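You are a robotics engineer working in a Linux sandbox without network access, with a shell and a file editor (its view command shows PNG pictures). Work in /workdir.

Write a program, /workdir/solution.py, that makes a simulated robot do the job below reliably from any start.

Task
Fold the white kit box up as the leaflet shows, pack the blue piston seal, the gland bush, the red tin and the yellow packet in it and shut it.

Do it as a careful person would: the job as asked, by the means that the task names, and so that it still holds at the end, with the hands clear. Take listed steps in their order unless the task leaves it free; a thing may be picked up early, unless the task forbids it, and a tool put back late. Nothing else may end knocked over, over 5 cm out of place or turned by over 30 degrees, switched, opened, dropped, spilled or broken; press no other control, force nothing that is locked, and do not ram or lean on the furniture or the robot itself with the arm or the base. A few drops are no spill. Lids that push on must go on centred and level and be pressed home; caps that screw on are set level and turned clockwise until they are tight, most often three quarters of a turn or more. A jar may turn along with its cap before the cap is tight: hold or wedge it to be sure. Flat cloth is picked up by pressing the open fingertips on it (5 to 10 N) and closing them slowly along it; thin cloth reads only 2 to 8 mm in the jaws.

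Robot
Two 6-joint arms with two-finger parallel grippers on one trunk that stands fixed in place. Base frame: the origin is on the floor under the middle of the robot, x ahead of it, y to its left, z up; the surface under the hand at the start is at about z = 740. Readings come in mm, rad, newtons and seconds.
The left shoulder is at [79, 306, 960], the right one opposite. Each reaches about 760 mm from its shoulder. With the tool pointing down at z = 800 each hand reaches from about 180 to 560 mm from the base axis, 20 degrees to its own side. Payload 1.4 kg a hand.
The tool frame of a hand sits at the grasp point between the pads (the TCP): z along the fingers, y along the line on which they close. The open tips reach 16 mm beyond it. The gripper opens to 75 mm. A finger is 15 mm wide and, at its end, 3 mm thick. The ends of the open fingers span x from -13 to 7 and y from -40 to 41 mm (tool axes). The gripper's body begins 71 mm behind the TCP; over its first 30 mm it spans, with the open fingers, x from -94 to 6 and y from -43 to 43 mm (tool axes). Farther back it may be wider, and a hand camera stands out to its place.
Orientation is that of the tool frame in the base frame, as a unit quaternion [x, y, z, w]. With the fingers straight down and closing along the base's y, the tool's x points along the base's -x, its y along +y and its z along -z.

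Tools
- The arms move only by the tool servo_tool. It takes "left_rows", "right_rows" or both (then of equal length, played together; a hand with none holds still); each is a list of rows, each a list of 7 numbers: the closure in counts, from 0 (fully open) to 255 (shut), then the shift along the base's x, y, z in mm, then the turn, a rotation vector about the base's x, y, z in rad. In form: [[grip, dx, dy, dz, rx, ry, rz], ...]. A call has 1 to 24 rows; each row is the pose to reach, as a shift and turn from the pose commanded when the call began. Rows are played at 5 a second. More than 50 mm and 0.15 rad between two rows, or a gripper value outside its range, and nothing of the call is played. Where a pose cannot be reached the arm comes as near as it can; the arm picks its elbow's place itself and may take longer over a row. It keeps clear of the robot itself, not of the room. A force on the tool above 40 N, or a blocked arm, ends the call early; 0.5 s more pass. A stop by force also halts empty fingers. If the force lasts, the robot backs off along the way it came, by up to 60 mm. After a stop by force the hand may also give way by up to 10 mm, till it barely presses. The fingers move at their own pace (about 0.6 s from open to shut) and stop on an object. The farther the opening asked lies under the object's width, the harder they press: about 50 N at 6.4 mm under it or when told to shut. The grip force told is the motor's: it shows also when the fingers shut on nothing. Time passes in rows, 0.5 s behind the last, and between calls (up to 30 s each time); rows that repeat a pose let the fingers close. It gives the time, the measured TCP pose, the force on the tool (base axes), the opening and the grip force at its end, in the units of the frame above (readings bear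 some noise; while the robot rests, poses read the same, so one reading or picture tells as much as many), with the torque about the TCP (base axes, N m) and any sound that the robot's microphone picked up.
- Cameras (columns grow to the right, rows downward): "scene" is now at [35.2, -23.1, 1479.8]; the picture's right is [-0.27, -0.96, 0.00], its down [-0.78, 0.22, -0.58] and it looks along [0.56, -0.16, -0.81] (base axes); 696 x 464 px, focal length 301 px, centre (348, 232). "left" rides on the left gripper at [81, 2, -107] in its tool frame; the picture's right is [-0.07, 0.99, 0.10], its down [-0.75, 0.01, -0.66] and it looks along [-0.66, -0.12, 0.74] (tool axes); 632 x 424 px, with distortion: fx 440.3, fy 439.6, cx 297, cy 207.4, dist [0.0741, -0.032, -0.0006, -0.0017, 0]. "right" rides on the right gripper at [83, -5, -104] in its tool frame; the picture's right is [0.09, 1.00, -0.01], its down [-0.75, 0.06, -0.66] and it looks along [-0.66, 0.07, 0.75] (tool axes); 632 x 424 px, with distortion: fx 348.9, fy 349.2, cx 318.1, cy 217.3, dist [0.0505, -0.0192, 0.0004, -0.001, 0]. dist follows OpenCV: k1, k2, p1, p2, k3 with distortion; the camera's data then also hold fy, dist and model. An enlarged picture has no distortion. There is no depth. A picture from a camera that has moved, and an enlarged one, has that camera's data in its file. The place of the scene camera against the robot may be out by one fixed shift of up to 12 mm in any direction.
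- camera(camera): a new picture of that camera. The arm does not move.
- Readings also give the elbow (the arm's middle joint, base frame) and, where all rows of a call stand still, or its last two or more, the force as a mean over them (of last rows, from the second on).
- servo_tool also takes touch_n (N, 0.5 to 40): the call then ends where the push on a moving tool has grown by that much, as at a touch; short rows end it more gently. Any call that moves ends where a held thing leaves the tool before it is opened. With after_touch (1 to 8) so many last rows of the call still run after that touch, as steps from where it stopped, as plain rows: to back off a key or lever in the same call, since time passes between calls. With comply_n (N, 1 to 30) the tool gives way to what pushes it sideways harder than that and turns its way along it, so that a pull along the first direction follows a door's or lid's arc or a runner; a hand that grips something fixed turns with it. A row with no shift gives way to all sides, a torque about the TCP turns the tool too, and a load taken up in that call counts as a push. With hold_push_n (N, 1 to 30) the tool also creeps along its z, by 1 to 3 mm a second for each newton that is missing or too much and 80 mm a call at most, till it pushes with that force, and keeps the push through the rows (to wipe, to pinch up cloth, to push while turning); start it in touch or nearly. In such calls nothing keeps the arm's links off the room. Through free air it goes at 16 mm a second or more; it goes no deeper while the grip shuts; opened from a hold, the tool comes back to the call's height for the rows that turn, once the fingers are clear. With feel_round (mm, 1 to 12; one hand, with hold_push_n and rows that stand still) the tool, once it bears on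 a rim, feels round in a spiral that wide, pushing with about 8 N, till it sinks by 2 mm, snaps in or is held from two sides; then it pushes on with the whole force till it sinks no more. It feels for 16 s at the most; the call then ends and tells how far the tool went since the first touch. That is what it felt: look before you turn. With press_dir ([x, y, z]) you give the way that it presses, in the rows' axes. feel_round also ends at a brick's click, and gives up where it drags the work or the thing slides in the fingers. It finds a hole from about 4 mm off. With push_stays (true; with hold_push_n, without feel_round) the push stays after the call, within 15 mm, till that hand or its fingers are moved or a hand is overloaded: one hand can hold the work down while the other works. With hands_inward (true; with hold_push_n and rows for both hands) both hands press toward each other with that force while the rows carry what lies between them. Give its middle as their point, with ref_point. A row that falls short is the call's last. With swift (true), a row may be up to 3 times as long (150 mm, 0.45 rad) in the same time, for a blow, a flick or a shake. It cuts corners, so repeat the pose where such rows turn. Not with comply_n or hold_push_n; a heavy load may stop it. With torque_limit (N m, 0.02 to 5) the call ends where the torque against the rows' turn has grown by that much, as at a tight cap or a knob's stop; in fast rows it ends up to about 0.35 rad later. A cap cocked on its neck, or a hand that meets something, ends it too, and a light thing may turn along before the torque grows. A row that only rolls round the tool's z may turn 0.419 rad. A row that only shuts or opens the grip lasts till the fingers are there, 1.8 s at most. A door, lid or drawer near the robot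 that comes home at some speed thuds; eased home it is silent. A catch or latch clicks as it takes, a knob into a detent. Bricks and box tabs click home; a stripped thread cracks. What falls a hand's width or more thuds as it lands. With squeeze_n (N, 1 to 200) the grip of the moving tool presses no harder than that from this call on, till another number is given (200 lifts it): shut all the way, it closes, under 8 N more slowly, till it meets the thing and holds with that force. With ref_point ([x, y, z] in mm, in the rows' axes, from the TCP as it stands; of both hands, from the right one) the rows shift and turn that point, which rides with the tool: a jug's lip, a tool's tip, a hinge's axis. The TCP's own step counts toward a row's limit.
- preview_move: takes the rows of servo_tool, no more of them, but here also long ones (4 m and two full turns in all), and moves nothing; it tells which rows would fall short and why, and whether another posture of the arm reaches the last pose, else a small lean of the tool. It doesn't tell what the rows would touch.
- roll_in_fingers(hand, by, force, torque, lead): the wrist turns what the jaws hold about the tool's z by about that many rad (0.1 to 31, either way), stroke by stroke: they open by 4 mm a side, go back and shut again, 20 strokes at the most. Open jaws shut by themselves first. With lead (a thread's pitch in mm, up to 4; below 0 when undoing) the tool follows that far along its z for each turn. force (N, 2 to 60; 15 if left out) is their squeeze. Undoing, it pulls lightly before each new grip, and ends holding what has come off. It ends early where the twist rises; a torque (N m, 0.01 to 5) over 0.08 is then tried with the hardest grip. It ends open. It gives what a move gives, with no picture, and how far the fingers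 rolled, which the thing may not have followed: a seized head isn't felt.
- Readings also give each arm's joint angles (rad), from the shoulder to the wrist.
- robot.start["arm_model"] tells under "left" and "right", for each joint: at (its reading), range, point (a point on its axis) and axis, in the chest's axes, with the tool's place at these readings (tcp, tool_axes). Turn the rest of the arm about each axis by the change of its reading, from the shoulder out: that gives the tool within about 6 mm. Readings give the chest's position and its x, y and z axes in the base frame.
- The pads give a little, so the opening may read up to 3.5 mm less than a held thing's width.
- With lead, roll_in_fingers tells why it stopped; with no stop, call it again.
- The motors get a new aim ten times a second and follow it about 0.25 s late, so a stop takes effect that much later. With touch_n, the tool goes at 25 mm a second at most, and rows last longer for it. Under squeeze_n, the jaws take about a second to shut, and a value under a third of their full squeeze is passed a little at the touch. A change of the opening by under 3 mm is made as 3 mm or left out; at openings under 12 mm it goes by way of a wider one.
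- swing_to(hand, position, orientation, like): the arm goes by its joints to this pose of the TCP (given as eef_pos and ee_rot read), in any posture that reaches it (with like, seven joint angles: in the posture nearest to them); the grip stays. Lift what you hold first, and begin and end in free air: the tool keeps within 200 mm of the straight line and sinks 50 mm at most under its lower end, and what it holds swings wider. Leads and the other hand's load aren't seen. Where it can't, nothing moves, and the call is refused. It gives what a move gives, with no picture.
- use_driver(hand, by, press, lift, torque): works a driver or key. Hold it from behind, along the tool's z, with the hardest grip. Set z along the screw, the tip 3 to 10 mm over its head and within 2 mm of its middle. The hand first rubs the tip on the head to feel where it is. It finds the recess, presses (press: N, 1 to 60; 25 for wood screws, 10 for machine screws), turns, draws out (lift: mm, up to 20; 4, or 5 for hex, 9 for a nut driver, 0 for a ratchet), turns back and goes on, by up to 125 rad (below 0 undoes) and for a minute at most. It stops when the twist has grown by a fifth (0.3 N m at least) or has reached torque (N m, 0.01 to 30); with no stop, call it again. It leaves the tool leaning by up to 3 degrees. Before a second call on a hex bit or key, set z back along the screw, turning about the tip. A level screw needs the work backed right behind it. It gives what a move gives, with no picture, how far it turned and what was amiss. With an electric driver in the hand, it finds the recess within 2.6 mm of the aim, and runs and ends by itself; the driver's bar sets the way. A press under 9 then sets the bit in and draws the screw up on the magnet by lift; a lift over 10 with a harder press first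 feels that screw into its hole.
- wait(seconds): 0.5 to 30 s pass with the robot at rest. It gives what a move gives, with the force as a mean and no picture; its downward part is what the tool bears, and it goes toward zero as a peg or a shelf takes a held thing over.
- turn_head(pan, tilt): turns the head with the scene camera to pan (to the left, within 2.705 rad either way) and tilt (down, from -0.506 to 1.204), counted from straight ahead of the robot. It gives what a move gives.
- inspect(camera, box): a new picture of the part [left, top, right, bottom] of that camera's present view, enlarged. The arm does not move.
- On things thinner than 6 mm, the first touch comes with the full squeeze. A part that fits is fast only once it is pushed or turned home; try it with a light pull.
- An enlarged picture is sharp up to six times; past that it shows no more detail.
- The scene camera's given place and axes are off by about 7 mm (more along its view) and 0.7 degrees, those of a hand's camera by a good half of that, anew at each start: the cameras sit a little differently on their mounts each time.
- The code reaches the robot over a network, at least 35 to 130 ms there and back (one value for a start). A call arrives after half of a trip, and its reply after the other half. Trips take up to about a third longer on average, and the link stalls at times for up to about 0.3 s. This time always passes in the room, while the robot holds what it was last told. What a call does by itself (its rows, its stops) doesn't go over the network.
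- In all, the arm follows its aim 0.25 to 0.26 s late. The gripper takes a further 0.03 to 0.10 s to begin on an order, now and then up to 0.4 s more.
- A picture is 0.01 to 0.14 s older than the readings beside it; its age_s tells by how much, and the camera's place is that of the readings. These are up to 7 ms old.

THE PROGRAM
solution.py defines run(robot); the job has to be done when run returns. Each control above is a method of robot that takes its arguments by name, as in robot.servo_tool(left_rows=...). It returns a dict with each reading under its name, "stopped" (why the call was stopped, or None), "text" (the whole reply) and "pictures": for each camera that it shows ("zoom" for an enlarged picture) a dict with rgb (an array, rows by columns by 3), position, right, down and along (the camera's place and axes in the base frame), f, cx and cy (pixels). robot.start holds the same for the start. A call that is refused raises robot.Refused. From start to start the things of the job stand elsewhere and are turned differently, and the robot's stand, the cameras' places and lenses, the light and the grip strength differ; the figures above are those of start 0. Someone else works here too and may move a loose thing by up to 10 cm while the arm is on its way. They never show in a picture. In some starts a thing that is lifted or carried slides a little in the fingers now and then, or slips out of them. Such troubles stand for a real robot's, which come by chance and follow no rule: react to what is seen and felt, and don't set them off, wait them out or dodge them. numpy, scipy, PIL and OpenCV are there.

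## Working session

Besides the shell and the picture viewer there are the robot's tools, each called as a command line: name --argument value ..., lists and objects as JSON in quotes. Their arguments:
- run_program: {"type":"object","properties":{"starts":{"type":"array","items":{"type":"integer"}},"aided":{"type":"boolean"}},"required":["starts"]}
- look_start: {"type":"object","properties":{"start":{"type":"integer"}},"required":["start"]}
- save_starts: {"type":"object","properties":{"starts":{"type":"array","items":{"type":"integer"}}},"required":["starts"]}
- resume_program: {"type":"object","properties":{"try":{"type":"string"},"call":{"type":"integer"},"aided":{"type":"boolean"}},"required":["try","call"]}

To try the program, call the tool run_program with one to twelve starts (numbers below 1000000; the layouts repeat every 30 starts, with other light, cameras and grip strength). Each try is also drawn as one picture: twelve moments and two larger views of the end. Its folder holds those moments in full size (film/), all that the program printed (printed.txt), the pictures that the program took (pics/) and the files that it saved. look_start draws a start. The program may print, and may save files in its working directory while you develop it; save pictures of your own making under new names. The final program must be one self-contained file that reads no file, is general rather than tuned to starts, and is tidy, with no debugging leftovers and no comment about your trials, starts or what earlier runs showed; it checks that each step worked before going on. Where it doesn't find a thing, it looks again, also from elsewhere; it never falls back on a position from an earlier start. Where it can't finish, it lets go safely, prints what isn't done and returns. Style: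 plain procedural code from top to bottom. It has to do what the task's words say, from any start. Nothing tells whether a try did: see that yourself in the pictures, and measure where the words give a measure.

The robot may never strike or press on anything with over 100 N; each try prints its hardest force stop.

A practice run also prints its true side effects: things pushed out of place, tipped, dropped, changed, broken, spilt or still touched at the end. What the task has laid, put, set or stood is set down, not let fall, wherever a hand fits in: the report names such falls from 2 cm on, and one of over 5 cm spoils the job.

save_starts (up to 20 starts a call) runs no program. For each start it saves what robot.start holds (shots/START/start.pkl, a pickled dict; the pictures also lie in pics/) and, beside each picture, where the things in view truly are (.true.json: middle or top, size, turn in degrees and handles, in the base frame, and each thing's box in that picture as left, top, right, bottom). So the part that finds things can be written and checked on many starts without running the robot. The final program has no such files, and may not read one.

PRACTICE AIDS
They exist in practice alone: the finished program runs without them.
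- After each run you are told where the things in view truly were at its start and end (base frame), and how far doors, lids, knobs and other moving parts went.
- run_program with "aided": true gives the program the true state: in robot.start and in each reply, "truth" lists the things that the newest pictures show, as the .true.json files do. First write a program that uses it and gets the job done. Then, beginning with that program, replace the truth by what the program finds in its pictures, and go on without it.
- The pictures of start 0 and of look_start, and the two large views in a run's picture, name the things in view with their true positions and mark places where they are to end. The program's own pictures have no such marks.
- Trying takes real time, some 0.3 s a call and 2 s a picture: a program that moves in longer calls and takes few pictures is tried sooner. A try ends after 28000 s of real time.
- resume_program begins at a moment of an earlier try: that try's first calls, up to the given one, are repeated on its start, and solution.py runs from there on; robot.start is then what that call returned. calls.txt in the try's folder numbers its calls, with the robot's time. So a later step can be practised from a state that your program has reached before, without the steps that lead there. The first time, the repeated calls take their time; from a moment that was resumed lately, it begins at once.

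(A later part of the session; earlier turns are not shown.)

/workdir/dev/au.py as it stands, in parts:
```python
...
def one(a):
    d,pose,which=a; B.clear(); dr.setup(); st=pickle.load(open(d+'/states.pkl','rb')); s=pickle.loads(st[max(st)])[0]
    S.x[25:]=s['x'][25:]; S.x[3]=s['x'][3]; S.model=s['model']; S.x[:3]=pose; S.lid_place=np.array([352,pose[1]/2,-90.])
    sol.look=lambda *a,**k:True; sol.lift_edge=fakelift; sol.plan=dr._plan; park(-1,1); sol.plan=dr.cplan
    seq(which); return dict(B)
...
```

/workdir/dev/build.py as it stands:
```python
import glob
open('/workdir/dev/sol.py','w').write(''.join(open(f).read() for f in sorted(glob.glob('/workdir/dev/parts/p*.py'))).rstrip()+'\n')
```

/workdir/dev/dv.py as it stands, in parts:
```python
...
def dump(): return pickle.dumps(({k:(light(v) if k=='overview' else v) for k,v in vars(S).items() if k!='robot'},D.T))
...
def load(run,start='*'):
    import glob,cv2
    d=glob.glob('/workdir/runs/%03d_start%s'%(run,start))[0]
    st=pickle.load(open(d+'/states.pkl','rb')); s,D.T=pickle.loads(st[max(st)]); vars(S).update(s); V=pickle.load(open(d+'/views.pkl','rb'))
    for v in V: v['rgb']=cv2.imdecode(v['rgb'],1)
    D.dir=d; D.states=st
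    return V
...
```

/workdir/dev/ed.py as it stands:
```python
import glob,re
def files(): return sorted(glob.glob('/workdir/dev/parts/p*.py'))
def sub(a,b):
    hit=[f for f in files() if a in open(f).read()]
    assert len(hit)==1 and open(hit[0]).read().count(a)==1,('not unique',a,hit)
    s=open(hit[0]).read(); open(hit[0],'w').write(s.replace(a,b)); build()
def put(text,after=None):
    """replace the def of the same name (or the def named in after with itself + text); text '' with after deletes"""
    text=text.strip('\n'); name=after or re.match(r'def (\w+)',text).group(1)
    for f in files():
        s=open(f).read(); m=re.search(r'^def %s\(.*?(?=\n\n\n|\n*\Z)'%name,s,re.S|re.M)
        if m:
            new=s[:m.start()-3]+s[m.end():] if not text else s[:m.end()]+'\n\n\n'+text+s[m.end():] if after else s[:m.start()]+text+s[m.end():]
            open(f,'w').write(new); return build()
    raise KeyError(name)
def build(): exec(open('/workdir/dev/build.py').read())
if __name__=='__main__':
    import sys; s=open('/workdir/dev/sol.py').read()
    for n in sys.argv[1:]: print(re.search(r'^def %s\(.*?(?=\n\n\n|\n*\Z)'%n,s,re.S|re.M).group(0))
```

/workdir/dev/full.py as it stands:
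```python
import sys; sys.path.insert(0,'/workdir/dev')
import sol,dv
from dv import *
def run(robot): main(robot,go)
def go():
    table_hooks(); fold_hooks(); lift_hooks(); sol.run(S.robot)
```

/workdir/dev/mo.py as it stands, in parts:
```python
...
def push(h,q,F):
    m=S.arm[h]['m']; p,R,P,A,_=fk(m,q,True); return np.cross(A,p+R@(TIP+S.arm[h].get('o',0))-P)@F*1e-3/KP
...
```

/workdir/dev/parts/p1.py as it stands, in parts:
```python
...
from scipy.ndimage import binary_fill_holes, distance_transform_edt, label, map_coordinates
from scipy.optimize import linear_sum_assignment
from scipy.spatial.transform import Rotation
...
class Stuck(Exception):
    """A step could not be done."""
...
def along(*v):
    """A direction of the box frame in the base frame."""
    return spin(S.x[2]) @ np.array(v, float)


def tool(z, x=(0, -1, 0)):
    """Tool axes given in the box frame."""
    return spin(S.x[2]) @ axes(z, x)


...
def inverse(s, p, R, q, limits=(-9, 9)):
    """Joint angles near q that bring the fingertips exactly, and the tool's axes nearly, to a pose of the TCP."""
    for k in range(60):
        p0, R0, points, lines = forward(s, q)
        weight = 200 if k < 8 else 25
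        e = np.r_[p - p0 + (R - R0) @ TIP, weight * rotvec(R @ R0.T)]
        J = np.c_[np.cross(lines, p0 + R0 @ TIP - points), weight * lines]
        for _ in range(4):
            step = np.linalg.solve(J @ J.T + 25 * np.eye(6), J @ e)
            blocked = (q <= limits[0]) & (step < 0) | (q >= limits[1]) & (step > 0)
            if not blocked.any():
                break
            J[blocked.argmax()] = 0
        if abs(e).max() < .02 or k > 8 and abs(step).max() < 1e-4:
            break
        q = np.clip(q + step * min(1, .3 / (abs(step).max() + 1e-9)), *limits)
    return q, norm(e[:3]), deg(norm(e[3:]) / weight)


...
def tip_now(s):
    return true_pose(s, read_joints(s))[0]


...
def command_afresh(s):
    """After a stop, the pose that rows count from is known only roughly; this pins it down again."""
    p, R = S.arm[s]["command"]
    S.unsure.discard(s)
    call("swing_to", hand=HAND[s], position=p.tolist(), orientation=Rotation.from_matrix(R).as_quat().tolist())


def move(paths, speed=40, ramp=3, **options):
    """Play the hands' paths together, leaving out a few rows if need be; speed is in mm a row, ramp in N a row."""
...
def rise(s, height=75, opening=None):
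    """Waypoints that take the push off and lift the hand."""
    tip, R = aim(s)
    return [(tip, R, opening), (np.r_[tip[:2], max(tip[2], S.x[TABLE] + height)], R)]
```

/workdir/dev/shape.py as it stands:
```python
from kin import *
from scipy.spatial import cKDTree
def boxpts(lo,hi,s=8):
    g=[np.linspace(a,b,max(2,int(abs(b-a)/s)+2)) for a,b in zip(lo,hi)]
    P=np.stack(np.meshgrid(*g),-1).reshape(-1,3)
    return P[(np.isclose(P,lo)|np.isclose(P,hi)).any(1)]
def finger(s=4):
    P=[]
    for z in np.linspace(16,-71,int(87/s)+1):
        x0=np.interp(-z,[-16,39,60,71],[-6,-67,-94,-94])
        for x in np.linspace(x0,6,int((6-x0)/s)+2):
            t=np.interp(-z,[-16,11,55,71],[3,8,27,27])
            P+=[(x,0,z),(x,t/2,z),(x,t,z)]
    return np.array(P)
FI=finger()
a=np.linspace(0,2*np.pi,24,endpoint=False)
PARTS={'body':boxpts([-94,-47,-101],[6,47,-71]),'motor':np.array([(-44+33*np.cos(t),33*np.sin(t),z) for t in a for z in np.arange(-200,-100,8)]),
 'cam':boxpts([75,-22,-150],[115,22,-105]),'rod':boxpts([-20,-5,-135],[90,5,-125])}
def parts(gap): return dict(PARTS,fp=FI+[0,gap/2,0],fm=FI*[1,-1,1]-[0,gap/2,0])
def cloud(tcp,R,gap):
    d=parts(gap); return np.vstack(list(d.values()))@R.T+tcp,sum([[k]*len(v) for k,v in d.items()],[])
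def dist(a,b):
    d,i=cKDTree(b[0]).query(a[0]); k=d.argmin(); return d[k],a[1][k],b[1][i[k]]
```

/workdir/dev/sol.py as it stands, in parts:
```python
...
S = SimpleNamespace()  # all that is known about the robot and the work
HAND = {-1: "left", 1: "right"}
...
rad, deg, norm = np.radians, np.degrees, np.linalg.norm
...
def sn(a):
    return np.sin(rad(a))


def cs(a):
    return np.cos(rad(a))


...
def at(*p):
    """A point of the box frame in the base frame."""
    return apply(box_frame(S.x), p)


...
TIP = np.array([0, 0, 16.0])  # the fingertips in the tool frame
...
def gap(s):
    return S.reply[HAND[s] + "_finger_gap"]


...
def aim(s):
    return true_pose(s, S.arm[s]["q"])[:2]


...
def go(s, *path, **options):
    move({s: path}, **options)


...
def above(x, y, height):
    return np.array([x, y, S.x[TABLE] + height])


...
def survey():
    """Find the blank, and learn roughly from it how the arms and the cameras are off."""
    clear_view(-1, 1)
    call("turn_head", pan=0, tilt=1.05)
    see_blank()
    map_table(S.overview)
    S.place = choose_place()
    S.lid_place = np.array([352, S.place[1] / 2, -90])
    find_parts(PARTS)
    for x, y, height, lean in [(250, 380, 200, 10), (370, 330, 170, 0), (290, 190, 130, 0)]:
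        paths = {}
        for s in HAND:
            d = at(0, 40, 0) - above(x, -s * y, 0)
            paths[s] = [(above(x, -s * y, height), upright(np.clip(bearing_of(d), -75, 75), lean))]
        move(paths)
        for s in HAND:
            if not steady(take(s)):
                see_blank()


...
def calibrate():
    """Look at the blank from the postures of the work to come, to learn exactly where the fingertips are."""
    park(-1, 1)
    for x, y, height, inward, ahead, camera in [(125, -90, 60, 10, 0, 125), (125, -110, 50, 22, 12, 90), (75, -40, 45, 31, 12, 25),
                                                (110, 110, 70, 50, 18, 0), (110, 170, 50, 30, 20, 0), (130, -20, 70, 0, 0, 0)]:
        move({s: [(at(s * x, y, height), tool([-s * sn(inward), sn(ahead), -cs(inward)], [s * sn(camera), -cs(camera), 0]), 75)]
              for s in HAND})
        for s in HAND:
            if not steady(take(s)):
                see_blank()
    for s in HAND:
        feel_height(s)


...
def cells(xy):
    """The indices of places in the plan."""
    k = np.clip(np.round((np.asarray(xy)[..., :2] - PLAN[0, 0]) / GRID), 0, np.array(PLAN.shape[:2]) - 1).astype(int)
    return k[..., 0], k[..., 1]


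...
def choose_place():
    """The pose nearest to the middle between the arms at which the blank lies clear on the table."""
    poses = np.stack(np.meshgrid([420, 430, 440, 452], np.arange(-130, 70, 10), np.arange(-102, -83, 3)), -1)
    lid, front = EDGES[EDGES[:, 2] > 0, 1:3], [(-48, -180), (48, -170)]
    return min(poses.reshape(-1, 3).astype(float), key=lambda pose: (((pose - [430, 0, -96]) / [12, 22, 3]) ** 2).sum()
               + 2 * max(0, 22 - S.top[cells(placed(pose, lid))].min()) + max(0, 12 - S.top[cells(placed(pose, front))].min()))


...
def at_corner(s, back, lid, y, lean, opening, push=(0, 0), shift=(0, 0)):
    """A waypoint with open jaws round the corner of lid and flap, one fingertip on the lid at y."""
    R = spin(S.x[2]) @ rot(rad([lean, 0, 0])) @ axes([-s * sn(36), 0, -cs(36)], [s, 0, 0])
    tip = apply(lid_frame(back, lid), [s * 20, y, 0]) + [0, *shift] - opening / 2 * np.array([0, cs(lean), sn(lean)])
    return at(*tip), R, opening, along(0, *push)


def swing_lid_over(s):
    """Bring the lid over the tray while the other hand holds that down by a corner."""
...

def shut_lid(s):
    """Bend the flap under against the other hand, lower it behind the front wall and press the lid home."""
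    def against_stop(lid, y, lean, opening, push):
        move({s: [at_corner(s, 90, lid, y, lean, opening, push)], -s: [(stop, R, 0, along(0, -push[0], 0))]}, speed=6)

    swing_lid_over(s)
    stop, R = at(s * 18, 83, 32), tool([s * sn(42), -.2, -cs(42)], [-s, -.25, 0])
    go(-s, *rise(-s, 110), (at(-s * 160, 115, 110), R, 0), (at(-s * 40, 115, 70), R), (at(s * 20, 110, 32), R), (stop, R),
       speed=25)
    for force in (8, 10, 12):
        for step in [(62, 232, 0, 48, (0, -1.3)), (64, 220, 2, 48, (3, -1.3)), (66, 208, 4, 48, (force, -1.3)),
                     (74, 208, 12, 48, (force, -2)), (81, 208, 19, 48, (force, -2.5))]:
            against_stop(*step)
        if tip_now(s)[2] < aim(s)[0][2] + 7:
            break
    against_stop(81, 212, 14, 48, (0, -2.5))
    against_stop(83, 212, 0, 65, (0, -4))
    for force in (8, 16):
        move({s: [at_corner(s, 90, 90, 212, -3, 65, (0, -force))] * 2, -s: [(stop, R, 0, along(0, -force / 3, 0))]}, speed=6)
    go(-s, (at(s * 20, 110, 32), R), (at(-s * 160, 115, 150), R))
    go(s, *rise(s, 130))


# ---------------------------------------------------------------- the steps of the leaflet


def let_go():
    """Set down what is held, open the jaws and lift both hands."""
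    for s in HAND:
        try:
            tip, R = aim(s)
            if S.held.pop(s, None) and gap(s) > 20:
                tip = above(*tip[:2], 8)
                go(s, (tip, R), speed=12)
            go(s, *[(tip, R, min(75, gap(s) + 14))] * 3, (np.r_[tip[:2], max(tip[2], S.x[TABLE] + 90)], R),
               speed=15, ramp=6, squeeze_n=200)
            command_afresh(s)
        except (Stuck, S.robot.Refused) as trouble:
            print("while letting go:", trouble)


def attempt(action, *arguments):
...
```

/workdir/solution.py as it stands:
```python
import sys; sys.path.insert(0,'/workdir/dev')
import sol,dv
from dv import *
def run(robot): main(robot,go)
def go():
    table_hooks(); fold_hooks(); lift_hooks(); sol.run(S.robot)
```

```bash
cd /workdir && cat dev/lf.py; cat dev/col.py | head -70; cat dev/dr.py | head -60
```

```text
import sys,pickle,glob; sys.path.insert(0,'/workdir/dev')
import dv,sol,numpy as np,dr
from sol import *
from col import armcloud
L=pickle.load(open('/workdir/dev/leaf.pkl','rb'))
def dist(t,P,r):
    Q=(P-[*t['centre'][:2],t['foot_top_z'][0]])@spin(t['yaw']); a=np.array([-96,0]); d=np.array([141,265.]); u=np.clip((Q[:,1:]-a)@d/(d@d),0,1)
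    return np.hypot(norm(Q[:,1:]-a-u[:,None]*d,axis=1),np.maximum(abs(Q[:,0])-210,0))-r
if __name__=='__main__':
  for d in sorted(sum([glob.glob('/workdir/runs/%03d_start*'%int(r)) for r in sys.argv[1:]],[])):
    n=int(d.split('start')[1]); dv.load(int(d.split('/')[-1][:3]),n); t=L.get(n%30) or dv.D.T.get('leaflet')
    if not t: print(n,'?',end=' '); continue
    B={}
    for k,st,r in pickle.load(open(d+'/hist.pkl','rb')):
        q=np.array(r['left_joint angles'])[JOINTS]; c=armcloud(dr.oldm(-1),q+joint_errors(-1,q,S.x),r['left_finger_gap']); e=dist(t,c[0],c[1]); tag=[x for x in st if x not in('go','move','attempt','travel')][-1]
        B[tag]=min(B.get(tag,(999,)),(round(e.min()),str(c[2][e.argmin()]),k))
    print(n,{k:v for k,v in B.items() if v[0]<45} or '',end=' ')
from shape import *
import shape
PA={k:v[::3] for k,v in PARTS.items()}; F0=FI[::4]
def armcloud(m,q,gap):
    p,R,P,A,F=fk(m,q,True); d=dict(PA,fp=F0+[0,gap/2,0],fm=F0*[1,-1,1]-[0,gap/2,0]); out=[(k,v@R.T+p,0) for k,v in d.items()]
    w1=F[3][0]@(m['tcp']+m['R']@[-44,0,-240])+F[3][1]; w2=p+R@[-44,0,-166]; z=unit(w2-w1); x=np.cross(A[3],z)
    out+=[('fore',np.linspace(P[2],w1,8),38),('w1',[w1+15*z],53),('w5',[w1-60*x+77*z],38),('w6',[w2+57*R[:,2]],44)]
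    return np.vstack([o[1] for o in out]),np.concatenate([[o[2]]*len(o[1]) for o in out]),np.array(sum([[o[0]]*len(o[1]) for o in out],[]))
def adist(a,b):
    best=(1e9,)
    for r in np.unique(b[1]):
        j=np.where(b[1]==r)[0]; d,i=cKDTree(b[0][j]).query(a[0]); d=d-r-a[1]; k=d.argmin(); best=min(best,(round(d[k]),str(a[2][k]),str(b[2][j[i[k]]])))
    return best
def sub(a,ks):
    j=np.isin(a[2],ks); return a[0][j],a[1][j],a[2][j]
def body(a):
    P=a[0]; d=np.hypot(np.maximum(P[:,0]-145,0),np.maximum(P[:,2]-870,0))
    d=np.minimum(d,np.hypot(np.maximum(np.hypot(P[:,0]-79,abs(P[:,1])-306)-70,0),np.maximum(P[:,2]-990,0)))-a[1]; d[a[2]=='fore']=999
    return round(d.min()),str(a[2][d.argmin()])
"""dry runs of the new lib"""
import sys,pickle,traceback; sys.path.insert(0,'/workdir/dev')
import numpy as np, sol
from sol import *
from col import armcloud,adist,sub,body
np.set_printoptions(precision=1,suppress=True,linewidth=220)
W=[]
def oldm(s): m=S.model[s]; return dict(at=m['at'],pt=m['point'],ax=m['axis'],tcp=m['tcp'],R=m['R'])
def check(rows,every=3):
    tag=[x.name for x in traceback.extract_stack() if x.filename.endswith('sol.py') and x.name not in('go','move')][-1:]
    for i in sorted(set(range(0,len(rows),every))|{len(rows)-1}):
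        st=rows[i]; qc={s:a['q']+tip_jacobian(s,a['q'])@a['push']/STIFFNESS for s,a in st.items()}
        C=[[armcloud(oldm(s),q[s],st[s]['gap']) for s in HAND] for q in ({s:st[s]['q'] for s in HAND},qc)]; ks=['w1','w5','w6','cam','fore']
        for kind,lim,v in [('real',15,adist(*C[0])),('cmd',18,adist(sub(C[1][0],ks),sub(C[1][1],ks))),('body',24,min(body(c) for c in C[1])),('low',30,min((round((c[0][:,2]-c[1])[c[2]==k].min()-S.x[3]),k) for c in C[0] for k in('cam','body','w5'))),
            ('joint',1,min((round(deg(np.minimum(qc[s]-S.model[s]['range'][0],S.model[s]['range'][1]-qc[s]))[j]),s,j) for s in HAND for j in range(6)))]:
            if v[0]<lim: W.append((''.join(tag),kind,v,i))
def report():
    B={}
    for t,k,v,i in W: B[t,k]=min(B.get((t,k),v+(i,)),v+(i,))
    W.clear(); return ' ; '.join('%s %s %s'%(t,k,','.join(map(str,v))) for (t,k),v in B.items())
class Fake:
    def __init__(s): s.start=pickle.load(open('/workdir/shots/16/start.pkl','rb')); s.t=0
    def __getattr__(s,k):
        def f(**a):
            s.t+=.7+.2*len(a.get('left_rows',a.get('right_rows',[]))); return dict(s.start,stopped=None,text='')
        return f
_plan=sol.plan; _rj=sol.read_joints
def cplan(*a):
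    r=_plan(*a); check(r); return r
def setup():
    sol.read_joints=_rj; sol.begin(Fake()); sol.read_joints=lambda s:S.arm[s]['q']; sol.plan=cplan
def attempt(f):
    try: f()
    except Stuck as e: W.append(([x.name for x in traceback.extract_tb(e.__traceback__) if x.name not in('go','move','plan','cplan')][-1],'IK',(str(e)[4:],),0))
    return report()
def front_lift(s): lift_edge(s,(s*48,-74,0),(0,-1,0),96,(s,0,0),13,3.5,28)
def tray():
    for s in (-1,1):
        hold(-s,-s*15,0,28); lift_edge(s,(s*86.5,0,0),(s,0,0),44.5,(0,-1,0),15,6.5,40); fold_side(s)
        if s<0: park(1)
    for s in (1,-1):
        hold(-s,-s*33,-15,16,turn=0); fold_ear(s,-1); fold_ear(s,1); nudge_side(s); park(-1)
def front(s=-1):
    hold(-s,-s*4,28,25,ahead=3); front_lift(s); raise_front(s); S.x[[FOLD['front'],FOLD['top']]]=43,25; roll_front(s); latch_front(s)
def lid(s=1):
    S.x[FOLD['back']]=35; go(-s,(at(-s*45,-70,90),tool([s*.35,0,-1],[-s,0,0]))); tip_box(-s,S.x[:3]); raise_lid(s); twist_wings(s); hold(s,s*32,-15,20,30,5,70); twist_flap(-s)
def wings():
    S.x[FOLD['back']]=35; S.x[ROCK]=33
    lay_lid(1); fold_wing(-1); let_lid_up(1); park(1); lay_lid(-1); fold_wing(1); let_lid_up(-1); park(-1); set_tray_down(1)
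def shut(s=-1): S.x[FOLD['back']]=35; shut_lid(s)
def test(f,pose):
    setup(); S.x[:3]=pose; sol.plan=_plan
    try: park(-1,1)
    except Stuck: return 'park'
    sol.plan=cplan; return attempt(f)
```

```bash
cd /workdir && python3 dev/lf.py 84; echo; python3 - <<'E'
import sys,pickle,glob; sys.path.insert(0,'/workdir/dev')
import dv,sol,numpy as np
from sol import *
L=pickle.load(open('dev/leaf.pkl','rb'))
best={}
for d in sorted(glob.glob('runs/0[78]*_start*')):
    n=int(d.split('start')[1])%30
    if glob.glob(d+'/states.pkl'): best[n]=d
TOP={}
for n,d in sorted(best.items()):
    st=pickle.load(open(d+'/states.pkl','rb')); s,T=pickle.loads(st[max(st)])
    if 'top' not in s: continue
    vars(S).update(s); t=L.get(n) or T.get('leaflet'); TOP[n]=d
    p=choose_place()
    print(n,d[5:],p,t and np.r_[t['centre'][:2],t['yaw']].round(),[int(S.top[cells((565,y))]) for y in (265,235,205,175,-265,-330)])
pickle.dump(TOP,open('dev/tops.pkl','wb'))
E
```

```text
10 {'calibrate': (3, 'fp', 129)} 14 {'slide': (38, 'w5', 135), 'calibrate': (-13, 'w5', 177), 'fold_side': (37, 'w5', 244), 'twist_wings': (-8, 'w5', 534), 'let_go': (-8, 'w5', 537)} 3 {'pick': (39, 'fm', 110), 'settle': (41, 'fm', 108)} 30  31  32 {'calibrate': (7, 'fp', 119)} 34  35 {'calibrate': (6, 'fp', 72), 'fold_wing': (43, 'body', 444)} 38  41 ? 42  7  
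0 084_start30 [ 420. -110.  -99.] [818. 182. -91.] [121, 120, 120, 117, 264, 273]
1 084_start31 [430.   0. -96.] [674. 485. -80.] [31, 50, 76, 99, 194, 131]
2 084_start32 [440.   0. -96.] [713. 409. -84.] [36, 40, 49, 60, 292, 228]
3 084_start3 [ 440. -100.  -99.] [ 831.  178. -101.] [172, 168, 161, 155, 282, 335]
4 084_start34 [430.   0. -96.] [674. 562. -73.] [90, 112, 139, 163, 133, 70]
5 084_start35 [430.   0. -96.] [627. 431. -72.] [0, 12, 25, 44, 285, 222]
6 075_start6 [430.   0. -96.] [391. 662. -54.] [201, 226, 254, 272, 50, -6]
7 084_start7 [430.   0. -96.] [740. 440. -81.] [77, 83, 95, 108, 256, 192]
8 084_start38 [ 430.  -90. -102.] [821. 171. -93.] [148, 148, 152, 150, 271, 303]
9 083_start9 [430.   0. -96.] [728. 472. -80.] [97, 106, 120, 136, 238, 175]
10 084_start10 [430.   0. -96.] [672. 418. -81.] [12, 12, 16, 28, 272, 208]
11 084_start41 [ 420. -120. -102.] None [104, 124, 145, 162, 239, 237]
12 084_start42 [452.   0. -96.] [857. 337. -89.] [175, 169, 168, 171, 332, 269]
14 084_start14 [430.   0. -96.] [597. 466. -87.] [-20, 2, 34, 61, 208, 144]
18 083_start18 [ 420. -130. -102.] [742. 201. -97.] [58, 57, 56, 56, 238, 265]
24 075_start24 [452.  10. -93.] [690. 560. -71.] [120, 138, 161, 183, 182, 120]
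25 075_start25 [420. -40. -96.] [739. 282. -89.] [56, 60, 60, 60, 268, 263]
```

```bash
cd /workdir && python3 - <<'E'
import sys; sys.path.insert(0,'/workdir/dev')
from ed import *
put('''
def choose_lid_place():
    """The pose of the tray for the work on its lid, with nothing standing where the wrists will be."""
    def cost(y):
        return ((y - S.place[1] / 2) / 22) ** 2 + np.maximum(45 - S.top[cells([(565, y - 265), (565, y + 265)])], 0).sum() / 2

    return np.array([352, min(range(-100, 101, 10), key=cost), -90.])
''',after='choose_place')
sub("S.lid_place = np.array([352, S.place[1] / 2, -90])","S.lid_place = choose_lid_place()")
sub("(110, 110, 70, 50, 18, 0), (110, 170, 50, 30, 20, 0)","(90, 70, 70, 48, 18, 0), (95, 130, 50, 30, 20, 0)")
put('''
def shut_lid(s):
    """Bend the flap under against the other hand, lower it behind the front wall and press the lid home."""
    def against_stop(lid, y, lean, opening, push):
        move({s: [at_corner(s, 90, lid, y, lean, opening, push)], -s: [(stop, R, 0, along(0, -push[0], 0))]}, speed=6)
        if norm(tip_now(-s) - stop) > 20:
            raise Stuck("the back wall gives way")

    swing_lid_over(s)
    stop, R = at(s * 18, 83, 37), tool([s * sn(42), -.08, -cs(42)], [-s, 0, 0])
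    go(-s, *rise(-s, 110), (at(-s * 160, 115, 110), R, 0), (at(-s * 40, 115, 70), R), (at(s * 20, 110, 37), R), (stop, R),
       speed=25)
    for force in (8, 10, 12):
        for step in [(62, 232, 0, 48, (0, -1.3)), (64, 220, 2, 48, (3, -1.3)), (66, 208, 4, 48, (force, -1.3)),
                     (74, 208, 12, 48, (force, -2)), (81, 208, 19, 48, (force, -2.5))]:
            against_stop(*step)
        if tip_now(s)[2] < aim(s)[0][2] + 7:
            break
    else:
        raise Stuck("the flap does not go in")
    against_stop(81, 212, 14, 48, (0, -2.5))
    against_stop(83, 212, 0, 65, (0, -4))
    for force in (8, 16):
        move({s: [at_corner(s, 90, 90, 212, -3, 65, (0, -force))] * 2, -s: [(stop, R, 0, along(0, -force / 3, 0))]}, speed=6)
    go(-s, (at(s * 20, 110, 37), R), (at(-s * 160, 115, 150), R))
    go(s, *rise(s, 130))
''')
put('''
def let_go():
    """Set down what is held, open the jaws, draw them back and lift both hands."""
    for s in HAND:
        try:
            tip, R = aim(s)
            if S.held.pop(s, None) and gap(s) > 20:
                tip = above(*tip[:2], 8)
                go(s, (tip, R), speed=12)
            go(s, *[(tip, R, min(75, gap(s) + 14))] * 3, (tip - 40 * R[:, 2], R), speed=15, ramp=6, squeeze_n=200)
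            go(s, *rise(s, 90), speed=15)
            command_afresh(s)
        except (Stuck, S.robot.Refused) as trouble:
            print("while letting go:", trouble)
''')
E
sed -i "s#S.lid_place=np.array(\[352,pose\[1\]/2,-90.\])#S.lid_place=np.array([352,pose[3],-90.])#; s#S.x\[:3\]=pose;#S.x[:3]=pose[:3];#" dev/au.py
time python3 dev/au.py tfl "[(430,0,-96,0),(430,0,-96,-70),(424,-125,-106,-60)]"
```

```text
('latch_front', 'cmd') [22, 46, 39, 42, 22, 46, 39, 42, 29, 44, 41, 44] ('w5', 'w6')
('latch_front', 'body') [36, 57, 46, 50, 36, 57, 46, 50, 18, 33, 24, 28] ('cam',)
('latch_front.park', 'body') [44, 63, 53, 57, 44, 63, 53, 57, 25, 39, 31, 35] ('cam',)
('fold_side', 'IK') [99, 99, 99, 99, 99, 99, 99, 99, -1, 99, 99, 99] (' cannot reach [454.  28. 819.]',)
real	0m19.062s
user	0m36.944s
sys	0m0.553s
```

```bash
cd /workdir && cat > /tmp/t.py <<'E'
import sys; sys.path.insert(0,'/workdir/dev')
import au,sol,numpy as np
from sol import *
inv=sol.inverse; last=[]
def f(s,p,R,q,limits=(-9,9)):
    r=inv(s,p,R,q,limits)
    if r[1]>1: print(s,(p+R@TIP).round(),deg(q),deg(r[0]),'%.1f %.1f'%r[1:])
    return r
sol.inverse=f
print({k:v for k,v in au.one(('/workdir/runs/083_start3',(424,-125,-106,-60),'t')).items() if k[1]=='IK'})
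E
python3 /tmp/t.py
```

```text
-1 [461.  11. 810.] [30.3 73.2 26.6 75.8 71.2  4.8] [30.5 72.3 26.6 77.4 75.4 -0.3] 3.1 2.2
-1 [461.  11. 810.] [30.5 72.3 26.6 77.4 75.4 -0.3] [30.5 72.3 26.6 77.4 75.4 -0.3] 3.1 2.2
-1 [462.  29. 814.] [30.5 72.3 26.6 77.4 75.4 -0.3] [30.7 71.7 26.6 77.4 80.3 -2.9] 12.8 4.5
-1 [462.  29. 814.] [30.7 71.7 26.6 77.4 80.3 -2.9] [30.7 71.7 26.6 77.4 80.3 -2.9] 12.8 4.5
{('fold_side', 'IK'): (-1, ' cannot reach [454.  28. 819.]')}
```

```bash
cd /workdir && python3 - <<'E'
import sys; sys.path.insert(0,'/workdir/dev')
from ed import *
sub('''        for _ in range(4):
            step = np.linalg.solve(J @ J.T + 25 * np.eye(6), J @ e)
            blocked = (q <= limits[0]) & (step < 0) | (q >= limits[1]) & (step > 0)
            if not blocked.any():
                break
            J[blocked.argmax()] = 0
''','''        step, low, high = np.linalg.solve(J @ J.T + 25 * np.eye(6), J @ e), limits[0] - q, limits[1] - q
        if ((step < low) | (step > high)).any():
            step = lsq_linear(np.vstack([J.T, 5 * np.eye(6)]), np.r_[e, np.zeros(6)], (low, high), "bvls").x
''')
sub("import linear_sum_assignment","import linear_sum_assignment, lsq_linear")
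E
python3 /tmp/t.py; time python3 dev/au.py tfl "[(452,10,-90,0),(430,0,-96,-70),(424,-125,-106,-60)]"; ls dev/*.py
```

```text
{}
('lift_front.lift_edge', 'cmd') [12, 28, 23, 28, 26, 43, 37, 43, 29, 38, 33, 39] ('w5', 'fore')
('lift_front', 'cmd') [17, 34, 29, 37, 29, 44, 38, 45, 30, 39, 34, 40] ('w5', 'fore')
('latch_front', 'cmd') [18, 46, 38, 41, 22, 46, 39, 42, 29, 44, 41, 44] ('w5', 'w6')
('latch_front', 'body') [72, 92, 82, 86, 36, 57, 46, 50, 18, 33, 24, 28] ('cam',)
('latch_front.park', 'body') [79, 98, 89, 93, 44, 63, 53, 57, 25, 39, 31, 35] ('cam',)
dev/au.py
dev/build.py
dev/bx.py
dev/col.py
dev/dr.py
dev/dry.py
dev/dv.py
dev/ed.py
dev/full.py
dev/hh.py
dev/hs.py
dev/kin.py
dev/lay.py
dev/lf.py
dev/lg.py
dev/mo.py
dev/mont.py
dev/opt.py
dev/rl.py
dev/shape.py
dev/sol.py
dev/st.py
dev/v.py
dev/vis0.py
dev/vv.py
real	0m22.407s
user	0m43.451s
sys	0m0.582s
```

```bash
cd /workdir && cp dev/full.py solution.py
```

```text
(no output)
```

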